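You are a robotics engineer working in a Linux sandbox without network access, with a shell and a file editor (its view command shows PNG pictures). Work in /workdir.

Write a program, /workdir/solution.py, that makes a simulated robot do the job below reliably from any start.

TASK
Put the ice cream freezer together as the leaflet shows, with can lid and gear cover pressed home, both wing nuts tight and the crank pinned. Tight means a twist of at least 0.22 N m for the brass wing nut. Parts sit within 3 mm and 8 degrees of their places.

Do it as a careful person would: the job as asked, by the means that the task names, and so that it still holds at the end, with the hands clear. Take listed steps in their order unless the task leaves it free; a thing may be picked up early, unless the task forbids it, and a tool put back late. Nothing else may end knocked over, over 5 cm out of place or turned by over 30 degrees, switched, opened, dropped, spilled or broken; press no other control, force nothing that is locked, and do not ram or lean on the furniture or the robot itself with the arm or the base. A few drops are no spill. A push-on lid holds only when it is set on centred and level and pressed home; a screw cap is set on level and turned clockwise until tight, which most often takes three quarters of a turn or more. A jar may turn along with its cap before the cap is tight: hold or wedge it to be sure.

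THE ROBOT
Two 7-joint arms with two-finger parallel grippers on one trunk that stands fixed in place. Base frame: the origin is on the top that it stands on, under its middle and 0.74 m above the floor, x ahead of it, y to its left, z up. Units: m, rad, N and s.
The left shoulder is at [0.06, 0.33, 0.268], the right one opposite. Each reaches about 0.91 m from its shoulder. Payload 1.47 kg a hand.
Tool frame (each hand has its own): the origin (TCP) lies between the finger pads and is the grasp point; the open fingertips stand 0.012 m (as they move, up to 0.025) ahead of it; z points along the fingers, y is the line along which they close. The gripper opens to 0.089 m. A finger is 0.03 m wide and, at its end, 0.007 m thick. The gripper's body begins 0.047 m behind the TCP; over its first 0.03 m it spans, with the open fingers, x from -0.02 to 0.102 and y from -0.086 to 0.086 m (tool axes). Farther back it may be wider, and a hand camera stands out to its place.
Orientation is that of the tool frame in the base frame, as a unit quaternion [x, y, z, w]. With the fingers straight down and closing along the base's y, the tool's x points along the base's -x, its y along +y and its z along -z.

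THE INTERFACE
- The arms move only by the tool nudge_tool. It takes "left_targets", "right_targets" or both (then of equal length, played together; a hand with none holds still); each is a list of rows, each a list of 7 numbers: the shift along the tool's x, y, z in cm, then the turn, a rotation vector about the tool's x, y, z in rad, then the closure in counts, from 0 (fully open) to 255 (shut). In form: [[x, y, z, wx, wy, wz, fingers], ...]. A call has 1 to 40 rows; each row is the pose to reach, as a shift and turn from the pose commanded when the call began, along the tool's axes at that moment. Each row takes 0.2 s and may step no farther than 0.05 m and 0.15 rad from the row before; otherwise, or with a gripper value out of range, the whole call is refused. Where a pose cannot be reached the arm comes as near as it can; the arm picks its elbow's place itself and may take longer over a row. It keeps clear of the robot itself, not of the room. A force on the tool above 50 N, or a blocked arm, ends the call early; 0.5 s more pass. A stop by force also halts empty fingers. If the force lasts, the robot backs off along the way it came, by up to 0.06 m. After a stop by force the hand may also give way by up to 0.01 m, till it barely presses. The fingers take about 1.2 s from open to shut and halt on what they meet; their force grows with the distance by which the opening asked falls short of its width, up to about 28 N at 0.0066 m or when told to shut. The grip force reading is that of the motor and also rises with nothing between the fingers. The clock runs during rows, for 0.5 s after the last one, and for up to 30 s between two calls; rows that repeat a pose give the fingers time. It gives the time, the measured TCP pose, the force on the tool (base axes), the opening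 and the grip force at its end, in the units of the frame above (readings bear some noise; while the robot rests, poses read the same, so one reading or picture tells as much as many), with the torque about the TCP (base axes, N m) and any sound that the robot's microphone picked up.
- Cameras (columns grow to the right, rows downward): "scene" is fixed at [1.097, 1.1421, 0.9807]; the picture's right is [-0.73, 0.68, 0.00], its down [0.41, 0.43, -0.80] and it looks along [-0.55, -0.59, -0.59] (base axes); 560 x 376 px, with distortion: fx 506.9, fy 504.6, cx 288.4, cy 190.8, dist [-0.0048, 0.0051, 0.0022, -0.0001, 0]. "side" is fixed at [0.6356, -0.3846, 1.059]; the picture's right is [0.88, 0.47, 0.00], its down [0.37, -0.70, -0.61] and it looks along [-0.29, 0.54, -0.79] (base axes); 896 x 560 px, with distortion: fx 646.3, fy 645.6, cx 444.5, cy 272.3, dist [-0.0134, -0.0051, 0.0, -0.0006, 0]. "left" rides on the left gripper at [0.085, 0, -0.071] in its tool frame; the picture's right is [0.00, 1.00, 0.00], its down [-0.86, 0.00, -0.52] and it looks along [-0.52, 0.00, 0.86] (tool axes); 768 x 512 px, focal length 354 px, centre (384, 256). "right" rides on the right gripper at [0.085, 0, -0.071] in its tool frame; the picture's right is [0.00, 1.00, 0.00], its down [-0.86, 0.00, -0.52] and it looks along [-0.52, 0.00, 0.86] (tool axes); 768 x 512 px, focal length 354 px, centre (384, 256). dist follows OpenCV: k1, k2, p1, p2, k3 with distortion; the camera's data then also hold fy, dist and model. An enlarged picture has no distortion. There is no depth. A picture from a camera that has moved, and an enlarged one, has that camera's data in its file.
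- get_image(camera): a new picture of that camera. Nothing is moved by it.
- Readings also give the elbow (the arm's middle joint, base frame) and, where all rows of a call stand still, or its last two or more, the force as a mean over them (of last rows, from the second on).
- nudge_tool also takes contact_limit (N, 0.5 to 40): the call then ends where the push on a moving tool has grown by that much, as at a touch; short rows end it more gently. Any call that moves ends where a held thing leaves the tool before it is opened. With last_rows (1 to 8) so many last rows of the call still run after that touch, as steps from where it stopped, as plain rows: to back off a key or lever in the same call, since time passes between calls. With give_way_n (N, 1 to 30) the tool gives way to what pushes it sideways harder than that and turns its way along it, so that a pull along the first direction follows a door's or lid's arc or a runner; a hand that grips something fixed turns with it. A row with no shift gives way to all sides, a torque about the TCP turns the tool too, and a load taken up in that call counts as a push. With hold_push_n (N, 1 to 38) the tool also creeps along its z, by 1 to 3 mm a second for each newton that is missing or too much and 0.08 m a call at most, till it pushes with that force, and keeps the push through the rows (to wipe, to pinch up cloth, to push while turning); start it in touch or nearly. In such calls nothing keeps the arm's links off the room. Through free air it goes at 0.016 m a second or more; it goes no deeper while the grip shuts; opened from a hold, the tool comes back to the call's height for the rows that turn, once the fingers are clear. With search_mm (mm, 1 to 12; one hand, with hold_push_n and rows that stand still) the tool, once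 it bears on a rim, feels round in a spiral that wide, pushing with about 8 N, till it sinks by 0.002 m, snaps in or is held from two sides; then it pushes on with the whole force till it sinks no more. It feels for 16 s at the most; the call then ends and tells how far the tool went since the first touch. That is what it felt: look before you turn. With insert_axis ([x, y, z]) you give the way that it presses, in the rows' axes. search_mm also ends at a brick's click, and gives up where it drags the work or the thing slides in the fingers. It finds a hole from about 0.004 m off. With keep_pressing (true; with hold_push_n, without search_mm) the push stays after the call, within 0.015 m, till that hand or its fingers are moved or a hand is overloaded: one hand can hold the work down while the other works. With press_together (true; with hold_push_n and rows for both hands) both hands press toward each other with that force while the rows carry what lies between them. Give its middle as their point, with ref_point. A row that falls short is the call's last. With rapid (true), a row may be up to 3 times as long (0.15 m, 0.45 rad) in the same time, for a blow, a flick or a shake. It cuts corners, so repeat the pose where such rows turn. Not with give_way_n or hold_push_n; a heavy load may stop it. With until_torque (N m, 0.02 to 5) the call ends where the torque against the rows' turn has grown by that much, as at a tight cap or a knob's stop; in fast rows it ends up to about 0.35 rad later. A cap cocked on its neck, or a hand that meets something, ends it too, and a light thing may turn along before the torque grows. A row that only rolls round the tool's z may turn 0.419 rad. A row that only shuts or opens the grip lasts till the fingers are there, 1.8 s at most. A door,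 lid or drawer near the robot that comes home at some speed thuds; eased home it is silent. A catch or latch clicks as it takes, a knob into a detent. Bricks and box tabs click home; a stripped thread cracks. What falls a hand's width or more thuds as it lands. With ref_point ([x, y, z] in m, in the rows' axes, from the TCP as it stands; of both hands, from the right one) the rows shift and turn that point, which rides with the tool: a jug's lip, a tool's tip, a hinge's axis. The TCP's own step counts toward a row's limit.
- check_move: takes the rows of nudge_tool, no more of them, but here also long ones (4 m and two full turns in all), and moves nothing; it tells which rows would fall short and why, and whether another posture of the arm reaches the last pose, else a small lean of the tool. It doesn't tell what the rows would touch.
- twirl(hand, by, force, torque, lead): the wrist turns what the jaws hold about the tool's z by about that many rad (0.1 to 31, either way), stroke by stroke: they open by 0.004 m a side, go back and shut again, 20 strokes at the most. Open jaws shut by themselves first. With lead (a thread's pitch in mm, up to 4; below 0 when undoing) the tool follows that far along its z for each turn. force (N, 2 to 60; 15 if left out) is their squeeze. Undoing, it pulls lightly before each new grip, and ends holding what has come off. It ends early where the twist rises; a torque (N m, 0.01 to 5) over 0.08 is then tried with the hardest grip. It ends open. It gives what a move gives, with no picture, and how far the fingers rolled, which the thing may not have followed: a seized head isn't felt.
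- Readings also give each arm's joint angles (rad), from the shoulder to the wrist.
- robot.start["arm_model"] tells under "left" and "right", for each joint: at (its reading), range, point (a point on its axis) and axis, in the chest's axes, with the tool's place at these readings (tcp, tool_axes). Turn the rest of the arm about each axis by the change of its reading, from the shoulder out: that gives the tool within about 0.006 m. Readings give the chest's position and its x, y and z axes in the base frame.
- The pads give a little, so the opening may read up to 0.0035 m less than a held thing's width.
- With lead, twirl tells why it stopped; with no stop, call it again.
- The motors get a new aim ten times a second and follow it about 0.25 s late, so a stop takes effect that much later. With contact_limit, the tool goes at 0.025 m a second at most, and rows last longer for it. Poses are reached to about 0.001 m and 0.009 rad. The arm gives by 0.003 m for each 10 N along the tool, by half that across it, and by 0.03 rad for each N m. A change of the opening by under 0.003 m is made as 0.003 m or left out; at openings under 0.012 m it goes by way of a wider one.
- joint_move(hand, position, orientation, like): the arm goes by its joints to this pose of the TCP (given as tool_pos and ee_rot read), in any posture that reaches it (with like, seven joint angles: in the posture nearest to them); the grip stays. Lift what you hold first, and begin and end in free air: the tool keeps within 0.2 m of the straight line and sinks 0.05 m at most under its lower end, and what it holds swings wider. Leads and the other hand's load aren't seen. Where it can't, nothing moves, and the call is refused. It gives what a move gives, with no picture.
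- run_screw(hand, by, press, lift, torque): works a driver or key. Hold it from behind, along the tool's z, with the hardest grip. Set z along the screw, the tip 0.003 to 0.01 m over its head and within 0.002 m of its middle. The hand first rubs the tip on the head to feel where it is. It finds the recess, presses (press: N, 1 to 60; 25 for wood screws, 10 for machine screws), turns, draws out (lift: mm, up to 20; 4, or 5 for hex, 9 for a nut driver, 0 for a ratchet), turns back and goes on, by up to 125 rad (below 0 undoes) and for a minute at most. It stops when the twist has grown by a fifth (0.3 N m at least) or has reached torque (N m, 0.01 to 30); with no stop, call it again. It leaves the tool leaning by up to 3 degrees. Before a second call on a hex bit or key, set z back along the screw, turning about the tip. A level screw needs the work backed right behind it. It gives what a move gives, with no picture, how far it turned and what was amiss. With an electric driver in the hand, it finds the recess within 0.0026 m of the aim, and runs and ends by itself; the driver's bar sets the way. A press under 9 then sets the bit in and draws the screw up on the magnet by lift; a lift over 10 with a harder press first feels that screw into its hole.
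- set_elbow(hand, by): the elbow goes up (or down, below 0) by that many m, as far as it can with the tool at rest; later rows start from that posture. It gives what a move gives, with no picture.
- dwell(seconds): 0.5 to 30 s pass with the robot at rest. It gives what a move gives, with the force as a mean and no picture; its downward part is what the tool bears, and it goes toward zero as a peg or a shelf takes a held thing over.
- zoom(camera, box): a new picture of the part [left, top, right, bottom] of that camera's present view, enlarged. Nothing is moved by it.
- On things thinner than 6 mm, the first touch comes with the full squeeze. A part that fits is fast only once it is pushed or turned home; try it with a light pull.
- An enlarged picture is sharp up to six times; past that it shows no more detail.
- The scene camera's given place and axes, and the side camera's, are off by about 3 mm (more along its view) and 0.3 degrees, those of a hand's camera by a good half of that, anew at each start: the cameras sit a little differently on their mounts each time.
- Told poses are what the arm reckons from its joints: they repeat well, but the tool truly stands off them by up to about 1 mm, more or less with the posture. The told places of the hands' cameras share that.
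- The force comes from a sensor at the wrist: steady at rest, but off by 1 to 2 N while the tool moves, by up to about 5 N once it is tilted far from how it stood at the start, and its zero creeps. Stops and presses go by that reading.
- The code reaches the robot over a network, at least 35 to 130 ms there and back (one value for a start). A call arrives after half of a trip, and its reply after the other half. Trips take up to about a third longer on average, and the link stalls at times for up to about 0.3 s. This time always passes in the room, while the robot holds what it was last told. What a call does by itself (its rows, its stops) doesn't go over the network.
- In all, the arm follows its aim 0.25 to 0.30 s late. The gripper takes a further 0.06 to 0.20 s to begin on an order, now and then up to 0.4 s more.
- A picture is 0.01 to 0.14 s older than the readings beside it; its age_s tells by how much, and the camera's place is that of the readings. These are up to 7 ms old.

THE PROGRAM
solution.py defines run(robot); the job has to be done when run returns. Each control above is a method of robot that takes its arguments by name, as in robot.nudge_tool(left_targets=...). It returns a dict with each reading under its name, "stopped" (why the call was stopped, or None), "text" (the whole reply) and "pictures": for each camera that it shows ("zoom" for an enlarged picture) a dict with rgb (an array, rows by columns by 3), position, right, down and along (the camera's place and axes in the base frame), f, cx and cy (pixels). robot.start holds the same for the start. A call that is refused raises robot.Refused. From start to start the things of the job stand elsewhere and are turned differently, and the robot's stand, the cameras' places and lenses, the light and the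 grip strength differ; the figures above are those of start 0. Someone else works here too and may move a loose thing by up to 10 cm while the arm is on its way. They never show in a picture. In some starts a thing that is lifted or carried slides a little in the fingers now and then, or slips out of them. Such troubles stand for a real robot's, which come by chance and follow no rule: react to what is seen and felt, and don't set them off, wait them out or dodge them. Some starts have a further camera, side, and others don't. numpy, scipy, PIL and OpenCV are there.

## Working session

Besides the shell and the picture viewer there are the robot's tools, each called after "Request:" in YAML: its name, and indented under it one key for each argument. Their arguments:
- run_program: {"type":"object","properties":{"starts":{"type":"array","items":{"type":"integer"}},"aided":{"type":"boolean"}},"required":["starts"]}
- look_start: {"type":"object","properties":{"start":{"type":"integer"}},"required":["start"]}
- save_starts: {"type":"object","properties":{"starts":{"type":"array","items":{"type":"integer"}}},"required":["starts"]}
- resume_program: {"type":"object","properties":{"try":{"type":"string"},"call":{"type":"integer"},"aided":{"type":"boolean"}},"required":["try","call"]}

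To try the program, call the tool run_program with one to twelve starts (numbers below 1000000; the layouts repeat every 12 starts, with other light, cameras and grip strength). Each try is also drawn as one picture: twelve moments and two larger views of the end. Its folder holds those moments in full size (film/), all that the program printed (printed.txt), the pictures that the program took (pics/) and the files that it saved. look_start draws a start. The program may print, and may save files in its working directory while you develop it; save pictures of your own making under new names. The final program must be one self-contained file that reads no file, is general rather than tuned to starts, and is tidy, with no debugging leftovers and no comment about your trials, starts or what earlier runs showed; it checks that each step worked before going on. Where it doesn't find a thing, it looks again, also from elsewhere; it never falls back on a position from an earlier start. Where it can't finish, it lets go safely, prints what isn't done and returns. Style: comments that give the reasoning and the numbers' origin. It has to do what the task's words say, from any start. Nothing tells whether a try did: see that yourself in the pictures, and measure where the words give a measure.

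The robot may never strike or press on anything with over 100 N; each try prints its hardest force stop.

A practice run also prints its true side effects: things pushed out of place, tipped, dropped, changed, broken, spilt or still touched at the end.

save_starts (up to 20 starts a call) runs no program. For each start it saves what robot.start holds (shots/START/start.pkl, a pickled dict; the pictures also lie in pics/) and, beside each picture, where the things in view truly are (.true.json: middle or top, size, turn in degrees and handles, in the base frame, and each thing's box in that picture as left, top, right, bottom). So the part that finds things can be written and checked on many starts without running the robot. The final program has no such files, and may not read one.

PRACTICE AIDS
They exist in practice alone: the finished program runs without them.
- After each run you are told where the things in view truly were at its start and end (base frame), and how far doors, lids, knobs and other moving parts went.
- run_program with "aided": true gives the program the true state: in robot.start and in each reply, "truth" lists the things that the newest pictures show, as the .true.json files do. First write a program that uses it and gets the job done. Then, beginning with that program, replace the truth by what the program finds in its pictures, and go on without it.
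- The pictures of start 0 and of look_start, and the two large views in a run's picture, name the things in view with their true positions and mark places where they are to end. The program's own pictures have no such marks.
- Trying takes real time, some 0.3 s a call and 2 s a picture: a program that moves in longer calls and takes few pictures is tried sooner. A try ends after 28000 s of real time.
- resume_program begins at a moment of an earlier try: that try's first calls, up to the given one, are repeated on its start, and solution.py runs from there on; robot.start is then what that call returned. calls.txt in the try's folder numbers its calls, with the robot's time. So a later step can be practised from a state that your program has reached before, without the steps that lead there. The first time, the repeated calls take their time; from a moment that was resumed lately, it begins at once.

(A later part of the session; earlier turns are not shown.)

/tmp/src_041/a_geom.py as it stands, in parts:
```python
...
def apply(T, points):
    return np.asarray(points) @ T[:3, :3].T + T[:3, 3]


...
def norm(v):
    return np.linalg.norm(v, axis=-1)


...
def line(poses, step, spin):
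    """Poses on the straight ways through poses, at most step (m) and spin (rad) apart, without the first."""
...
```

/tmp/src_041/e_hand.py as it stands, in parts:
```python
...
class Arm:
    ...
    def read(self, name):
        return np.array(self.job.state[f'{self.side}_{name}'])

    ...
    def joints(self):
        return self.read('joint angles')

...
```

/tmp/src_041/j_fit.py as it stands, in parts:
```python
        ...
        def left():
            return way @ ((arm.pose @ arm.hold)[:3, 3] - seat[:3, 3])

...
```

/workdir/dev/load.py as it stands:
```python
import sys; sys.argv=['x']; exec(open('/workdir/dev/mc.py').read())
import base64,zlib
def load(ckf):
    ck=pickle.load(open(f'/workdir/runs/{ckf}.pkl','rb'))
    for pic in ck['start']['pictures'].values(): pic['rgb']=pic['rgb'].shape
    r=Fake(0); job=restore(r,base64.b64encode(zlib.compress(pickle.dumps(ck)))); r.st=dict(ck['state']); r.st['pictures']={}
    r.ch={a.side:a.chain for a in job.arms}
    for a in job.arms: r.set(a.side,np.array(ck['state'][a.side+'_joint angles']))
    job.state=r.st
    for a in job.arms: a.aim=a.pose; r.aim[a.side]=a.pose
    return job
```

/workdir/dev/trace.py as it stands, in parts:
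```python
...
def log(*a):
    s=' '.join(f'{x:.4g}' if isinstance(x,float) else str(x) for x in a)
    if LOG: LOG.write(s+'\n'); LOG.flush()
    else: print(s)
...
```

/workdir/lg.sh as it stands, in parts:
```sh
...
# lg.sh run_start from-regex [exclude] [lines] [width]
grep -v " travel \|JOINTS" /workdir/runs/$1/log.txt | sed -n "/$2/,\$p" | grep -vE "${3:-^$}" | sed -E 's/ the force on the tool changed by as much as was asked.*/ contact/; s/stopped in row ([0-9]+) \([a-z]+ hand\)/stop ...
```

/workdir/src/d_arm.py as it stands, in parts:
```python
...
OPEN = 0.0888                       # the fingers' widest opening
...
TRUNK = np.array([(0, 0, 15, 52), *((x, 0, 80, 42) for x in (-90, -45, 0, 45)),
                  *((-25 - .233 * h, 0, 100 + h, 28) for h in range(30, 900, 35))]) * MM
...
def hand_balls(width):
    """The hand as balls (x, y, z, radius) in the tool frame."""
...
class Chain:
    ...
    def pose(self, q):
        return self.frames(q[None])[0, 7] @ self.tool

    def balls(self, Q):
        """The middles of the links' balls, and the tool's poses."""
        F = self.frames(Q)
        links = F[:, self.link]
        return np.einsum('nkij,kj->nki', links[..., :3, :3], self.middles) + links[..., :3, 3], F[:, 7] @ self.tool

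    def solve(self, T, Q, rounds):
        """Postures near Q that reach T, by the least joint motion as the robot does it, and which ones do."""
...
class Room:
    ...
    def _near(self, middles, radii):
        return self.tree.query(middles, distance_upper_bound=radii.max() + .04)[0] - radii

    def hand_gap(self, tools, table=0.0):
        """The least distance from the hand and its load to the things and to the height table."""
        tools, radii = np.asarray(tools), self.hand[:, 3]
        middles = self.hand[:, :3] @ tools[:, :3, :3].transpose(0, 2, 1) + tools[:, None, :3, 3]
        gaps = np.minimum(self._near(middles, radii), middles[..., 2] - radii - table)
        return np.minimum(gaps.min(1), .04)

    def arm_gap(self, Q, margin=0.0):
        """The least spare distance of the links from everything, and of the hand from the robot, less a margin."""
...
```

```bash
cd /workdir; grep -n "^52[5-9] \|^53[0-3] " runs/041_start78/log.txt | cut -c1-260; sed -n 526,529p runs/041_start78/calls.txt | cut -c1-400; ls runs/041_start81/ck*; grep -n "^28[2-9] \|^29[0-3] " runs/041_start81/log.txt | cut -c1-200
```

```text
566:525 t=936.3 travel l [ 397.6 -160.9   72.1] F [ 0.   0.8 -0.2] M [-0.05  0.    0.11] w=47.7  
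569:527 t=939.0 lay l [ 410.5 -161.    50.2] F [ 0.   0.7 -0.2] M [-0.04 -0.01  0.09] w=47.7 {'contact_limit': 8} the left forearm leant on something, up to 47 N | stopped in row 7 (left hand): the arm was blocked (forearm on something outside); the commanded 
570:528 t=940.2 jaws l [ 410.5 -161.    50.2] F [-0.4  0.7  0.1] M [-0.04 -0.05  0.13] w=59.2  
571:529 t=941.6 release l [ 425.9 -152.    59.3] F [-0.3  0.8  0.1] M [-0.06 -0.03  0.13] w=59.2  
572:530 t=942.6 release l [ 462.2 -129.1   83.6] F [-0.3  0.9 -0.1] M [-0.07 -0.02  0.13] w=59.2  
576:533 t=946.6 recover l [ 499.8 -106.3  108.7] F [-0.6  0.5  0. ] M [-0.04 -0.04  0.12] w=59.2 {'contact_limit': 15} 
526 936.3 s zoom
527 939.0 s nudge_tool
528 940.2 s nudge_tool
529 941.6 s nudge_tool
runs/041_start81/ck_0027_can.pkl
runs/041_start81/ck_0066_dasher.pkl
runs/041_start81/ck_0089_dasher.pkl
runs/041_start81/ck_0101_dasher.pkl
runs/041_start81/ck_0102_dasher.pkl
runs/041_start81/ck_0155_lid.pkl
runs/041_start81/ck_0201_frame.pkl
runs/041_start81/ck_0239_nut1.pkl
runs/041_start81/ck_0265_nut1.pkl
runs/041_start81/ck_0301_nut1.pkl
runs/041_start81/ck_0441_nut2.pkl
runs/041_start81/ck_0447_nut2.pkl
runs/041_start81/ck_0602_gear.pkl
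runs/041_start81/ck_0626_gear.pkl
runs/041_start81/ck_0662_cover.pkl
runs/041_start81/ck_0702_crank.pkl
runs/041_start81/ck_0730_crank.pkl
runs/041_start81/ck_0765_pin.pkl
runs/041_start81/ck_survey.pkl
312:282 t=546.7 travel l [449.2 -20.3 231.3] F [ 0.2  0.4 -0.2] M [-0.06  0.02 -0.08] w=46.9  
313:283 t=547.6 travel l [449.5 -20.1 231.6] F [ 0.3  0.4 -0.3] M [-0.07  0.02 -0.09] w=46.9  
314:284 t=550.9 travel l [337.3 -19.8 251.7] F [0.1 0.7 0.2] M [-0.02  0.03 -0.07] w=46.9  
315:285 t=551.9 travel l [337.3 -20.2 251.8] F [0.2 0.5 0.2] M [-0.01  0.03 -0.08] w=46.9  
316:286 t=554.1 travel l [340.8 -36.3 187.2] F [0.  0.7 0.1] M [-0.02  0.01 -0.06] w=46.9  the left forearm leant on something, up to 18 N | stopped in row 8 (left hand): the arm was blocked; the comm
318:287 t=560.9 travel l [310.2 -61.9  90.9] F [-0.1  0.6  0.4] M [-0.03  0.01 -0.05] w=46.9  
319:288 t=562.0 travel l [310.1 -61.9  90.8] F [-0.2  0.4  0.3] M [-0.03 -0.01 -0.02] w=46.9  
320:289 t=563.7 travel l [309.  -57.   71.1] F [-0.1  0.6  0.2] M [-0.05  0.01 -0.04] w=46.9  
321:290 t=564.8 travel l [309.3 -57.2  71.1] F [0.  0.8 0. ] M [-0.1   0.01 -0.06] w=46.9  
322:291 t=569.5 travel l [336.3 -21.7 191.5] F [ 0.1  0.1 -0.3] M [-0.03  0.   -0.01] w=46.9  
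323:292 t=570.5 travel l [336.5 -21.8 191.2] F [ 0.   0.1 -0.2] M [-0.03  0.01 -0.01] w=46.9  
325:293 t=572.6 travel l [336.6 -21.8  71.4] F [-0.3  0.4 -0.1] M [-0.05  0.01 -0.05] w=46.9  
```

```bash
cd /workdir; cat > /tmp/c1.py <<'EOF'
exec(open('/workdir/dev/load.py').read())
job=load('041_start78/ck_0533_nut2')
arm=job.left; q=arm.joints
T=arm.pose.copy(); T[:3,3]=(.4105,-.161,.0502)
for U in line([arm.pose,T],.01,1): q=arm.chain.solve(U,q[None],8)[0][0]
job2=load('041_start78/ck_0496_nut2')
room=job2.left.room(['nut 2'],parked=True)
m=arm.chain.balls(q[None])[0][0]; d=room._near(m,arm.chain.radii)
say(q.round(2)); say([(int(l),int(x*1e3)) for l,x in zip(arm.chain.link,d) if x<.03])
EOF
timeout 100 python3 /tmp/c1.py
```

```text
[ 0.56  1.05  0.11  1.2   0.85  1.5  -2.34]
[(5, 28), (5, 13), (5, 5), (5, 0), (5, 6), (5, 25), (6, 27)]
```

```bash
cd /workdir; grep -n "REFUSED" runs/041_start85/log.txt | head -2 | cut -c1-600; n=$(grep -n "REFUSED" runs/041_start85/log.txt | head -1 | cut -d: -f1); sed -n "$((n-32)),$((n+3))p" runs/041_start85/log.txt | cut -c1-230; ls runs/041_start85/ck*crank*
```

```text
942:REFUSED joint_move the robot refuses a call: it found no way there; nothing moved {'hand': 'left', 'position': [0.1352399504758679, 0.3912639470408621, 0.09329372445751816], 'like': [-0.009806409384417514, 0.012312103183073075, -1.1318317218685146, 2.7237255594723786, 0.18858717019985582, 1.4777222654781208, 1.174996655989439], 'orientation': [0.29093991005615955, 0.8093476254750954, -0.5062866240369422, 0.06312086973113228]}
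944:REFUSED joint_move the robot refuses a call: it found no way there; nothing moved {'hand': 'left', 'position': [0.13384367219982485, 0.3893340484555958, 0.09380753816340726], 'like': [-0.01464826893132476, 0.0229196781380005, -1.127084680476369, 2.7246333031434835, 0.19308732370994242, 1.4848148112294477, 1.1719977600238232], 'orientation': [0.2875196751602722, 0.8076292837879744, -0.5111479712876225, 0.06160460869450362]}
911 t=1531.7 travel l [210.1 491.1 179.2] F [-0.5 -0.7 -0.3] M [ 0.05 -0.06  0.12] w=0.0  stopped in row 11 (left hand): the held thing left the tool; the commanded pose is now the measured one
PRINT the crank is not where it was; trying again
912 t=1533.5 travel l [185.3 432.3 417.6] F [-0.6 -0.5 -0.3] M [ 0.03 -0.06  0.12] w=0.0  
913 t=1535.5 jaws l [185.4 432.4 417.5] F [-0.5 -0.6  0. ] M [ 0.06 -0.04  0.1 ] w=88.3  
916 t=1538.5 travel l [272.8 463.7 412.5] F [-0.5 -1.5  0.7] M [ 0.24 -0.03  0.08] w=88.3  
  fit#217 examine frame n=2 q=[0.74 0.56] d= [ 0.3   0.33 -0.  ] r= [-0.24  0.22  0.04]
919 t=1541.3 travel l [182.4 490.3 303.8] F [-0.1 -0.5 -0.2] M [ 0.05 -0.02  0.06] w=88.3  
922 t=1544.2 travel l [236.7 509.3 298.7] F [-0.8 -1.5  0.5] M [ 0.19 -0.05  0.11] w=88.3  
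  fit#218 examine crank n=2 q=[0.16 0.09] d= [ 3.61  7.31 -0.34] r= [-0.03  0.09  1.96]
  fit#219 examine crank n=2 q=[0.09 0.12] d= [ 3.57 -0.55  2.69] r= [-16.18 -15.29  12.41]
  fit#220 examine crank n=2 q=[0.12 0.14] d= [-4.5  -2.14 -0.03] r= [ 0.19 -0.11 -4.39]
  fit#221 examine crank n=2 q=[0.09 0.13] d= [4.82 2.24 0.12] r= [ 7.97 -0.79  5.15]
925 t=1548.0 travel l [171.4 525.3 310.9] F [-0.5 -0.5  0.5] M [ 0.1  -0.05  0.06] w=88.3  
927 t=1549.7 travel l [ 72.2 525.3 316.1] F [-0.6  0.  -0.2] M [-0.02 -0.08  0.08] w=88.3  
  detect crank 2  (0,) [array([193., 571.,  12.])] 0.7s
929 t=1552.8 travel l [116.2 610.5 134.8] F [-0.9  0.  -1.2] M [-0.03 -0.23  0.06] w=88.3  
932 t=1556.0 travel l [172.  628.9 148.6] F [-1.   0.1 -0.8] M [-0.05 -0.19  0.08] w=88.3  
  detect crank 2   [array([192., 571.,  12.])] 0.6s
  fit#222 examine crank n=2 q=[0.56 0.63] d= [-1.43 -0.1  -0.27] r= [ 0.09 -0.53 -0.84]
  fit#223 examine crank n=2 q=[0.57 0.63] d= [-0.01 -0.01 -0.22] r= [-0.06 -0.2   0.05]
PLAN crank cost 15.8 left grip 11 stop [177. 819.  10.] 3.7s
935 t=1563.1 jaws l [172.  629.  148.5] F [-1.   0.1 -0.4] M [-0.04 -0.15  0.08] w=39.1  
936 t=1565.8 travel l [106.  563.   82.3] F [-0.5  0.3 -0.8] M [-0.06 -0.17  0.02] w=39.1  
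  fit#224 locate crank n=1 q=[0.55] d= [ 1.25 -0.51  0.37] r= [-0.09 -0.02  0.39]
  fit#225 locate crank n=1 q=[0.55] d= [ 0.47 -0.15  0.66] r= [-0.15  0.11  0.17]
939 t=1568.2 close_in l [128.8 552.9  57.4] F [-1.5  0.1 -0.9] M [-0.03 -0.26  0.09] w=39.1  
  fit#226 locate crank n=1 q=[0.6] d= [-0.19  0.17  0.63] r= [ 0.18  0.18 -0.12]
942 t=1571.8 close_in l [150.3 544.7  32. ] F [-1.1  0.2 -0.7] M [-0.04 -0.2   0.06] w=39.1 {'contact_limit': 6} 
943 t=1573.2 jaws l [150.3 544.6  32. ] F [-1.4  0.1 -0.7] M [-0.03 -0.24  0.03] w=23.6  
944 t=1574.8 lift l [150.5 544.5  71.4] F [-1.1  0.  -1. ] M [-0.04 -0.24  0.07] w=0.0  stopped in row 5 (left hand): the held thing left the tool; the commanded pose is now the measured one
PRINT the crank is not where it was; trying again
945 t=1577.1 travel l [151.2 543.4 132. ] F [-1.2  0.3 -1.5] M [-0.08 -0.3   0.05] w=0.0  
REFUSED joint_move the robot refuses a call: it found no way there; nothing moved {'hand': 'left', 'position': [0.1352399504758679, 0.3912639470408621, 0.09329372445751816], 'like': [-0.009806409384417514, 0.012312103183073075, -1
PRINT the robot refuses a call: it found no way there; nothing moved; trying again
REFUSED joint_move the robot refuses a call: it found no way there; nothing moved {'hand': 'left', 'position': [0.13384367219982485, 0.3893340484555958, 0.09380753816340726], 'like': [-0.01464826893132476, 0.0229196781380005, -1.1
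PRINT the robot refuses a call: it found no way there; nothing moved; trying again
runs/041_start85/ck_0674_crank.pkl
runs/041_start85/ck_0693_crank.pkl
runs/041_start85/ck_0737_crank.pkl
runs/041_start85/ck_0747_crank.pkl
runs/041_start85/ck_0856_crank.pkl
runs/041_start85/ck_0897_crank.pkl
runs/041_start85/ck_0911_crank.pkl
runs/041_start85/ck_0944_crank.pkl
runs/041_start85/ck_0945_crank.pkl
```

```bash
cd /workdir; cat > /tmp/c2.py <<'EOF'
exec(open('/workdir/dev/load.py').read())
job=load('041_start85/ck_0945_crank')
arm=job.left; q=np.array([-0.0098, 0.0123, -1.1318, 2.7237, 0.1886, 1.4777, 1.175])
room=arm.room()
say(arm.joints.round(2), room.arm_gap(np.array([arm.joints,q])))
ch=arm.chain
for s in np.linspace(0,1,6):
    Q=(arm.joints+(q-arm.joints)*s)[None]; m,t=ch.balls(Q); h=apply(t[0],room.hand[:,:3])
    d=norm(h[:,None]-m[0][None])-room.hand[:,3][:,None]-ch.radii
    dd=norm(m[0][:,None]-m[0][None])-ch.radii[:,None]-ch.radii
    say(s, {l:int(d[:,ch.link==l].min()*1e3) for l in range(5)}, {l:int(dd[ch.link>=5][:,ch.link==l].min()*1e3) for l in range(3)}, room.arm_gap(Q), room.hand_gap(t))
EOF
timeout 100 python3 /tmp/c2.py; grep -h "REFUSED" runs/0[2-4]*/log.txt | cut -c1-120 | sort | uniq -c | sort -rn | head; grep -l "REFUSED" runs/*/log.txt
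```

```text
[ 0.4   0.69 -2.19  2.76  0.96  1.64  0.26] [0.04  0.011]
0.0 {0: 130, 1: 142, 2: 206, 3: 266, 4: 159} {0: 139, 1: 104, 2: 104} [0.04] [0.04]
0.2 {0: 93, 1: 127, 2: 195, 3: 267, 4: 161} {0: 142, 1: 112, 2: 107} [0.04] [0.04]
0.4 {0: 65, 1: 113, 2: 175, 3: 269, 4: 163} {0: 146, 1: 121, 2: 110} [0.04] [0.04]
0.6000000000000001 {0: 37, 1: 102, 2: 158, 3: 268, 4: 164} {0: 152, 1: 130, 2: 112} [0.026] [0.04]
0.8 {0: 24, 1: 96, 2: 149, 3: 268, 4: 166} {0: 160, 1: 140, 2: 115} [0.012] [0.04]
1.0 {0: 22, 1: 95, 2: 147, 3: 270, 4: 167} {0: 166, 1: 148, 2: 117} [0.011] [0.04]
     16 REFUSED joint_move the robot refuses a call: it found no way there; nothing moved {'hand': 'left', 'position': [0.133843
      1 REFUSED joint_move the robot refuses a call: it found no way there; nothing moved {'hand': 'right', 'position': [0.77665
      1 REFUSED joint_move the robot refuses a call: it found no way there; nothing moved {'hand': 'right', 'position': [0.29672
      1 REFUSED joint_move the robot refuses a call: it found no way there; nothing moved {'hand': 'left', 'position': [0.558705
      1 REFUSED joint_move the robot refuses a call: it found no way there; nothing moved {'hand': 'left', 'position': [0.188581
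      1 REFUSED joint_move the robot refuses a call: it found no way there; nothing moved {'hand': 'left', 'position': [0.171170
      1 REFUSED joint_move the robot refuses a call: it found no way there; nothing moved {'hand': 'left', 'position': [0.135239
runs/031_start44/log.txt
runs/034_start48/log.txt
runs/034_start49/log.txt
runs/041_start85/log.txt
runs/042_start0/log.txt
```

```bash
cd /workdir; cat > /tmp/c3.py <<'EOF'
exec(open('/workdir/dev/load.py').read())
import glob,re,ast
job=load('041_start85/ck_0945_crank')
def gaps(arm,q):
    ch=arm.chain; hand=hand_balls(OPEN); m,t=ch.balls(q[None]); h=apply(t[0],hand[:,:3])
    d=norm(h[:,None]-m[0][None])-hand[:,3][:,None]-ch.radii
    dd=norm(m[0][:,None]-m[0][None])-ch.radii[:,None]-ch.radii
    tr=norm(np.r_[h,m[0][ch.link>1]][:,None]-TRUNK[:,:3])-np.r_[hand[:,3],ch.radii[ch.link>1]][:,None]-TRUNK[:,3]
    return {l:int(d[:,ch.link==l].min()*1e3) for l in range(6)}, {l:int(dd[ch.link>=5][:,ch.link==l].min()*1e3) for l in range(3)}, int(tr.min()*1e3)
for f in ['031_start44','034_start48','034_start49','042_start0']:
    for l in open(f'/workdir/runs/{f}/log.txt'):
        if l.startswith('REFUSED'):
            a=ast.literal_eval(l[l.index('{'):]); arm=getattr(job,a['hand']); q=np.array(a['like'])
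            say(f,a['hand'],np.round(a['position'],3),q.round(2),gaps(arm,q))
EOF
timeout 100 python3 /tmp/c3.py
```

```text
031_start44 right [0.297 0.101 0.326] [ 1.69 -0.01 -1.09  2.16 -1.85 -0.82  1.42] ({0: 332, 1: 309, 2: 285, 3: 261, 4: 105, 5: 38}, {0: 311, 1: 278, 2: 200}, 265)
034_start48 left [0.171 0.22  0.241] [ 0.95 -1.26 -0.1   2.82 -0.1   1.58  0.62] ({0: 76, 1: 61, 2: 86, 3: 242, 4: 162, 5: 39}, {0: 176, 1: 133, 2: 103}, 198)
034_start49 left [0.189 0.255 0.239] [ 0.62 -1.29 -0.05  2.84 -0.05  1.6   1.02] ({0: 52, 1: 41, 2: 75, 3: 224, 4: 162, 5: 39}, {0: 170, 1: 127, 2: 99}, 182)
042_start0 left [0.559 0.516 0.653] [ 0.68  0.58 -0.94  1.31 -1.61  1.8  -0.44] ({0: 547, 1: 519, 2: 428, 3: 331, 4: 150, 5: 39}, {0: 429, 1: 397, 2: 268}, 177)
042_start0 right [ 0.777 -0.184  0.505] [ 0.48  0.57 -0.74  1.48  2.37  1.44 -0.49] ({0: 578, 1: 561, 2: 466, 3: 357, 4: 169, 5: 39}, {0: 396, 1: 368, 2: 251}, 180)
```

```bash
cd /workdir; grep -nE "SHORT crank|PRINT" runs/041_start85/log.txt | head -20 | cut -c1-120; n=$(grep -n "SHORT crank" runs/041_start85/log.txt | sed -n 1p | cut -d: -f1); sed -n "$((n-22)),$((n+2))p" runs/041_start85/log.txt | sed -E 's/ the force on the tool changed by as much as was asked.*/ contact/' | cut -c1-330
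```

```text
689:PRINT the crank is not where it was; trying again
741:PRINT the crank is not where it was; trying again
800:SHORT crank 21.02 lean [0. 0. 0.]
801:PRINT the crank does not go home; trying again
824:SHORT crank 16.22 lean [0. 0. 0.]
825:PRINT the crank does not go home; trying again
846:SHORT crank 2.091 lean [0. 0. 0.]
847:PRINT the crank does not go home; trying again
852:PRINT the crank is not where it was; trying again
911:PRINT the crank is not where it was; trying again
940:PRINT the crank is not where it was; trying again
943:PRINT the robot refuses a call: it found no way there; nothing moved; trying again
945:PRINT the robot refuses a call: it found no way there; nothing moved; trying again
947:PRINT the robot refuses a call: it found no way there; nothing moved; trying again
949:PRINT the robot refuses a call: it found no way there; nothing moved; trying again
951:PRINT the robot refuses a call: it found no way there; nothing moved; trying again
953:PRINT the robot refuses a call: it found no way there; nothing moved; trying again
955:PRINT the robot refuses a call: it found no way there; nothing moved; trying again
957:PRINT the robot refuses a call: it found no way there; nothing moved; trying again
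959:PRINT the robot refuses a call: it found no way there; nothing moved; trying again
789 t=1347.9 travel l [215.1 487.7 116.5] F [-0.8 -0.3 -0.3] M [ 0.06 -0.11  0.07] w=24.0  
790 t=1349.7 travel l [204.1 462.  170.4] F [-0.4 -0.5 -0.7] M [ 0.06 -0.05  0.08] w=24.0  
791 t=1350.8 travel l [204.1 461.7 169.2] F [-0.6 -1.1 -0.5] M [ 0.14 -0.04  0.11] w=24.0  
792 t=1352.4 travel l [211.8 456.8 234.2] F [-0.2 -0.9 -1.2] M [ 0.03 -0.03  0.11] w=24.0  
793 t=1353.3 travel l [211.9 456.8 234. ] F [-0.3 -0.9 -1.1] M [ 0.04 -0.04  0.13] w=24.0  
  fit#180 rate crank n=1 q=[0.6] d= [-0.04  0.46 -0.94] r= [-0.2   0.9   1.02]
  fit#181 rate crank n=1 q=[0.54] d= [-0.18  0.43 -1.2 ] r= [ 0.09 -2.62  0.88]
795 t=1355.5 sight l [173.  416.1 273.2] F [-0.2 -0.9 -1.2] M [ 0.03 -0.04  0.12] w=24.0  
798 t=1358.8 sight l [252.9 496.9 273.8] F [-0.4 -1.2 -1.2] M [ 0.05 -0.05  0.15] w=24.0  
801 t=1361.5 sight l [212.7 456.2 233.8] F [-0.1 -0.9 -1. ] M [ 0.06 -0.01  0.09] w=24.0  
  fit#182 sight frame n=2 q=[0.68 0.7 ] d= [-0.6   0.76 -0.76] r= [-0.07 -0.05 -0.17]
802 t=1362.6 insert l [213.5 453.6 233.6] F [-0.3 -1.  -0.8] M [ 0.08 -0.02  0.12] w=24.0 {'contact_limit': 10} 
  fit#183 rate crank n=1 q=[0.58] d= [-0.46 -0.1  -0.18] r= [0.1  0.17 0.12]
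  fit#184 rate crank n=1 q=[0.52] d= [ 0.31  0.28 -0.11] r= [ 0.12 -4.63 -0.03]
804 t=1364.0 insert l [216.8 445.7 234. ] F [-0.2 -1.3 -1. ] M [ 0.08 -0.01  0.13] w=24.0  
805 t=1366.3 insert l [218.1 440.5 233.3] F [-0.4 -0.8 -1.1] M [ 0.03 -0.04  0.12] w=24.0 {'contact_limit': 5} stopped in row 8 (left hand): contact
806 t=1367.5 insert l [218.2 440.6 233.2] F [-0.2 -1.  -0.7] M [0.1  0.   0.11] w=24.0 {'contact_limit': 5} stopped in row 3 (left hand): contact
  fit#185 rate crank n=1 q=[0.63] d= [-0.18 -0.03 -0.08] r= [0.03 0.36 0.1 ]
  fit#186 rate crank n=1 q=[0.62] d= [-0.37 -0.06 -0.14] r= [ 0.13  0.42 -0.58]
808 t=1370.7 insert l [222.3 428.7 233.3] F [-0.9 -3.4  1.3] M [ 0.17 -0.12  0.08] w=24.0 {'hold_push_n': 7, 'search_mm': 3, 'insert_axis': [-0.40663089817435866, -0.003907152808677268, 0.9135841760715765]} the left tool went since the first touch: [0.0035, -0.0111, 0.0002] | stopped in row 3 (left hand): it sank and bears again
809 t=1372.3 insert l [223.3 427.6 233.5] F [ 0.3 -2.3  0.4] M [ 0.19 -0.13  0.09] w=24.0 {'contact_limit': 5} stopped in row 6 (left hand): contact
810 t=1373.8 insert l [223.4 427.4 233.6] F [-0.2 -0.6  0.3] M [ 0.04 -0.03  0.12] w=24.0 {'contact_limit': 5} stopped in row 5 (left hand): contact
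SHORT crank 21.02 lean [0. 0. 0.]
PRINT the crank does not go home; trying again
811 t=1376.0 mount l [212.7 456.7 232.9] F [-0.1 -0.9 -0.9] M [ 0.07 -0.02  0.1 ] w=24.0  
```

```bash
cd /workdir; grep -n "class Trouble" -B2 -A16 src/a_geom.py; cat dev/ed.py; cat dev/mc.py; cat dev/fake.py | head -120
```

```text
17-
18-
19:class Trouble(Exception):
20-    """A step did not come out as it should."""
21-
22-
23-class Impasse(Trouble):
24-    """A trouble that another try is unlikely to mend."""
25-
26-
27-class Lost(Trouble):
28-    """A thing is not where it was thought to be."""
29-
30-    def __init__(self, name):
31-        super().__init__(f'the {name} is not where it was')
32-        self.name = name
33-
34-
35-# ---------------------------------------------------------------------------
def sub(f,a,b,n=1):
    f='/workdir/src/'+f.replace('.py','')+'.py' if '/' not in f else f
    s=open(f).read(); assert s.count(a)>=1,(f,a); open(f,'w').write(s.replace(a,b) if n==0 else s.replace(a,b,n))
def span(f,a,b,new):
    f='/workdir/src/'+f.replace('.py','')+'.py' if '/' not in f else f
    s=open(f).read(); i=s.index(a); j=s.index(b,i) if b else len(s); open(f,'w').write(s[:i]+new+s[j:])
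# offline: run install() with perfect vision on a kinematic stand-in, from random dropped poses
import sys,os,io,contextlib,traceback
os.chdir('/tmp'); __name__='offline'
_argv=sys.argv; sys.argv=['x']; exec(open('/workdir/dev/feas.py').read()); sys.argv=_argv
LINES=[]
def log(*a): LINES.append(' '.join(f'{x:.4g}' if isinstance(x,float) else str(x) for x in a))
def print(*a,**k): LINES.append('PRINT '+' '.join(map(str,a)))
import builtins; say=lambda *a: builtins.print(*a,flush=True)
Job.call=_call
Job.locate=lambda s,arm,name,shift=0: None
Job.inspect=lambda s,arm: True
Job.snap=lambda s,arm,*a: (None,arm.pose)
Job.measure=lambda s,arm,name,guess,*a,**k: (guess,1.)
Job.press=lambda s,arm,n: True
_fetch=Job.fetch
def fetch(s,name,visit): Fake.grip=visit.grip.width; return _fetch(s,name,visit)
Job.fetch=fetch
Fake.grip=0; _nudge=Fake.nudge_tool
def nudge(s,**k):
    r=_nudge(s,**k)
    for h in s.ch:
        if k.get(h+'_targets') and s.st[h+'_width']<s.grip-.003: s.st[h+'_width']=s.grip
    return s.st
Fake.nudge_tool=nudge
def insert(s,arm,seat,way,lean): arm.glide(seat@inv(arm.hold)); return 0.
Job.insert=insert
def screw(s,arm,name):
    s.places[name]=s.places['tub']@PARTS[name].seats[0]; arm.held=None; arm.jaws(WINGS_CLEAR); arm.glide(arm.aim@move(z=-BACK))
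Job.screw=screw
def attempt(job,name):
    LINES.clear(); t=time.process_time()
    try: _install(job,name); ok=True
    except Trouble as e: ok=False
    plans=[l.split() for l in LINES if l.startswith('PLAN')]
    msgs={}
    for l in LINES:
        if l.startswith(('PRINT','FAKE')): k=l.replace('PRINT the ','').replace('; trying again',''); msgs[k]=msgs.get(k,0)+1
    return ok,' '.join(p[-1] if 'NONE' in p else p[p.index('grip')-1][0]+p[p.index('grip')+1] for p in plans[:7])+' %.0fs '%(time.process_time()-t)+(str(msgs) if msgs else '')
def drop(job,name,rng):
    """A random pose near the way from where the part lies to the tub."""
    a,b=job.places[name][:3,3]*(1,1,0),job.places['tub'][:3,3]; sh=SHAPES[name]
    tree=cKDTree(np.concatenate([apply(T,SHAPES[o].cloud()[0]) for o,T in job.places.items() if o!=name]+[ar.chain.foot+.07*T[:3,0][None] for ar in job.arms for T in turns(24)])*(1,1,0))
    while 1:
        k=rng.integers(len(PARTS[name].rests)); R=PARTS[name].rests[k]
        p=a+rng.random()*(b-a)+np.r_[rng.normal(size=2)*.06,0]
        T=move(*p)@turn(EZ*rng.random()*7)@move(*-apply(R,sh.middle)*(1,1,0))@R
        if tree.query(apply(T,sh.cloud()[0])*(1,1,0))[0].min()>.002 and norm(p-b)>.09 and all(n@p>o+.03 for n,o in job.walls) and min(norm(p-ar.chain.foot) for ar in job.arms)>.08: return T,k
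_cache={}
def stage(n,name):
    f=f'/tmp/mc_{n}.pkl'
    if not os.path.exists(f): j=setup(n); pickle.dump(j.places,open(f,'wb'))
    job=Job(Fake(n)); job.places=pickle.load(open(f,'rb')); job.note_table(true_table(n)); job.choose_rests(); rest(job)
    for a in job.arms: a.aim=a.pose; job.robot.aim[a.side]=a.pose
    for o in ORDER[:ORDER.index(name)]: seat_it(job,o)
    return job
if sys.argv[0].endswith('mc.py'):
    mode=sys.argv[1]; names=[x.replace('_',' ') for x in sys.argv[2].split(',')] if sys.argv[2]!='all' else ORDER
    for seed in map(int,sys.argv[3:]):
        for name in names:
            job=stage(seed%12,name); info=''
            if mode=='drop':
                T,k=drop(job,name,np.random.default_rng([seed,ORDER.index(name)])); job.places[name]=T
                m=apply(T,SHAPES[name].middle); info='rest%d tub%.0f foot%.0f'%(k,1e3*norm((m-job.places['tub'][:3,3])[:2]),1e3*min(norm(m-a.chain.foot) for a in job.arms))
            try: ok,txt=attempt(job,name)
            except Exception: ok,txt=False,traceback.format_exc()[-400:]
            say(seed,name,'ok' if ok else 'FAIL',info,txt)
import pickle
class Fake:
    class Refused(Exception): pass
    def __init__(s,n):
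        s.start=pickle.load(open(f'/workdir/shots/{n}/start.pkl','rb')); s.st=dict(s.start); s.ch={k:Chain(s.start,k) for k in('left','right')}; s.t=0; s.calls=0
        s.aim={k:s.ch[k].pose(np.array(s.st[k+'_joint angles'])) for k in s.ch}
        for k in s.ch: s.set(k,np.array(s.st[k+'_joint angles']))
        s.start=dict(s.st)
    def set(s,h,q):
        T=s.ch[h].pose(q); s.st=dict(s.st); s.st[h+'_joint angles']=q; s.st[h+'_tool_pos']=T[:3,3]; s.st[h+'_ee_rot']=Rotation.from_matrix(T[:3,:3]).as_quat(); s.st['time_s']=s.t; s.st['stopped']=None; s.st['text']=''; s.calls+=1
    def joint_move(s,hand,position,orientation,like):
        s.t+=.8+1.1*np.abs(np.array(like)-s.st[hand+'_joint angles']).max(); s.set(hand,np.array(like)); s.aim[hand]=s.ch[hand].pose(np.array(like)); return s.st
    def nudge_tool(s,**k):
        for h in s.ch:
            rows=k.get(h+'_targets')
            if not rows: continue
            q=np.array(s.st[h+'_joint angles'])
            for r in rows:
                T=s.aim[h]@move(*np.array(r[:3])/100)@turn(r[3:6]); Q,ok=s.ch[h].solve(T,q[None],10); q=Q[0]; s.t+=.2
                if not ok[0]: print('FAKE: row not reached',h,q)
            s.aim[h]=T; s.t+=.5; s.set(h,q); s.st[h+'_width']=float(np.interp(rows[-1][6],(0,64,128,169,201,255),(OPEN,.0668,.0439,.03,.0187,0)))
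        return s.st
    def get_image(s,camera): s.t+=2; return {'text':'','pictures':{camera:s.start['pictures'][camera]}}
    def zoom(s,camera,box): s.t+=2; return {'text':'','pictures':{'zoom':s.start['pictures'][camera]}}
    def dwell(s,seconds): s.t+=seconds; return s.st
```

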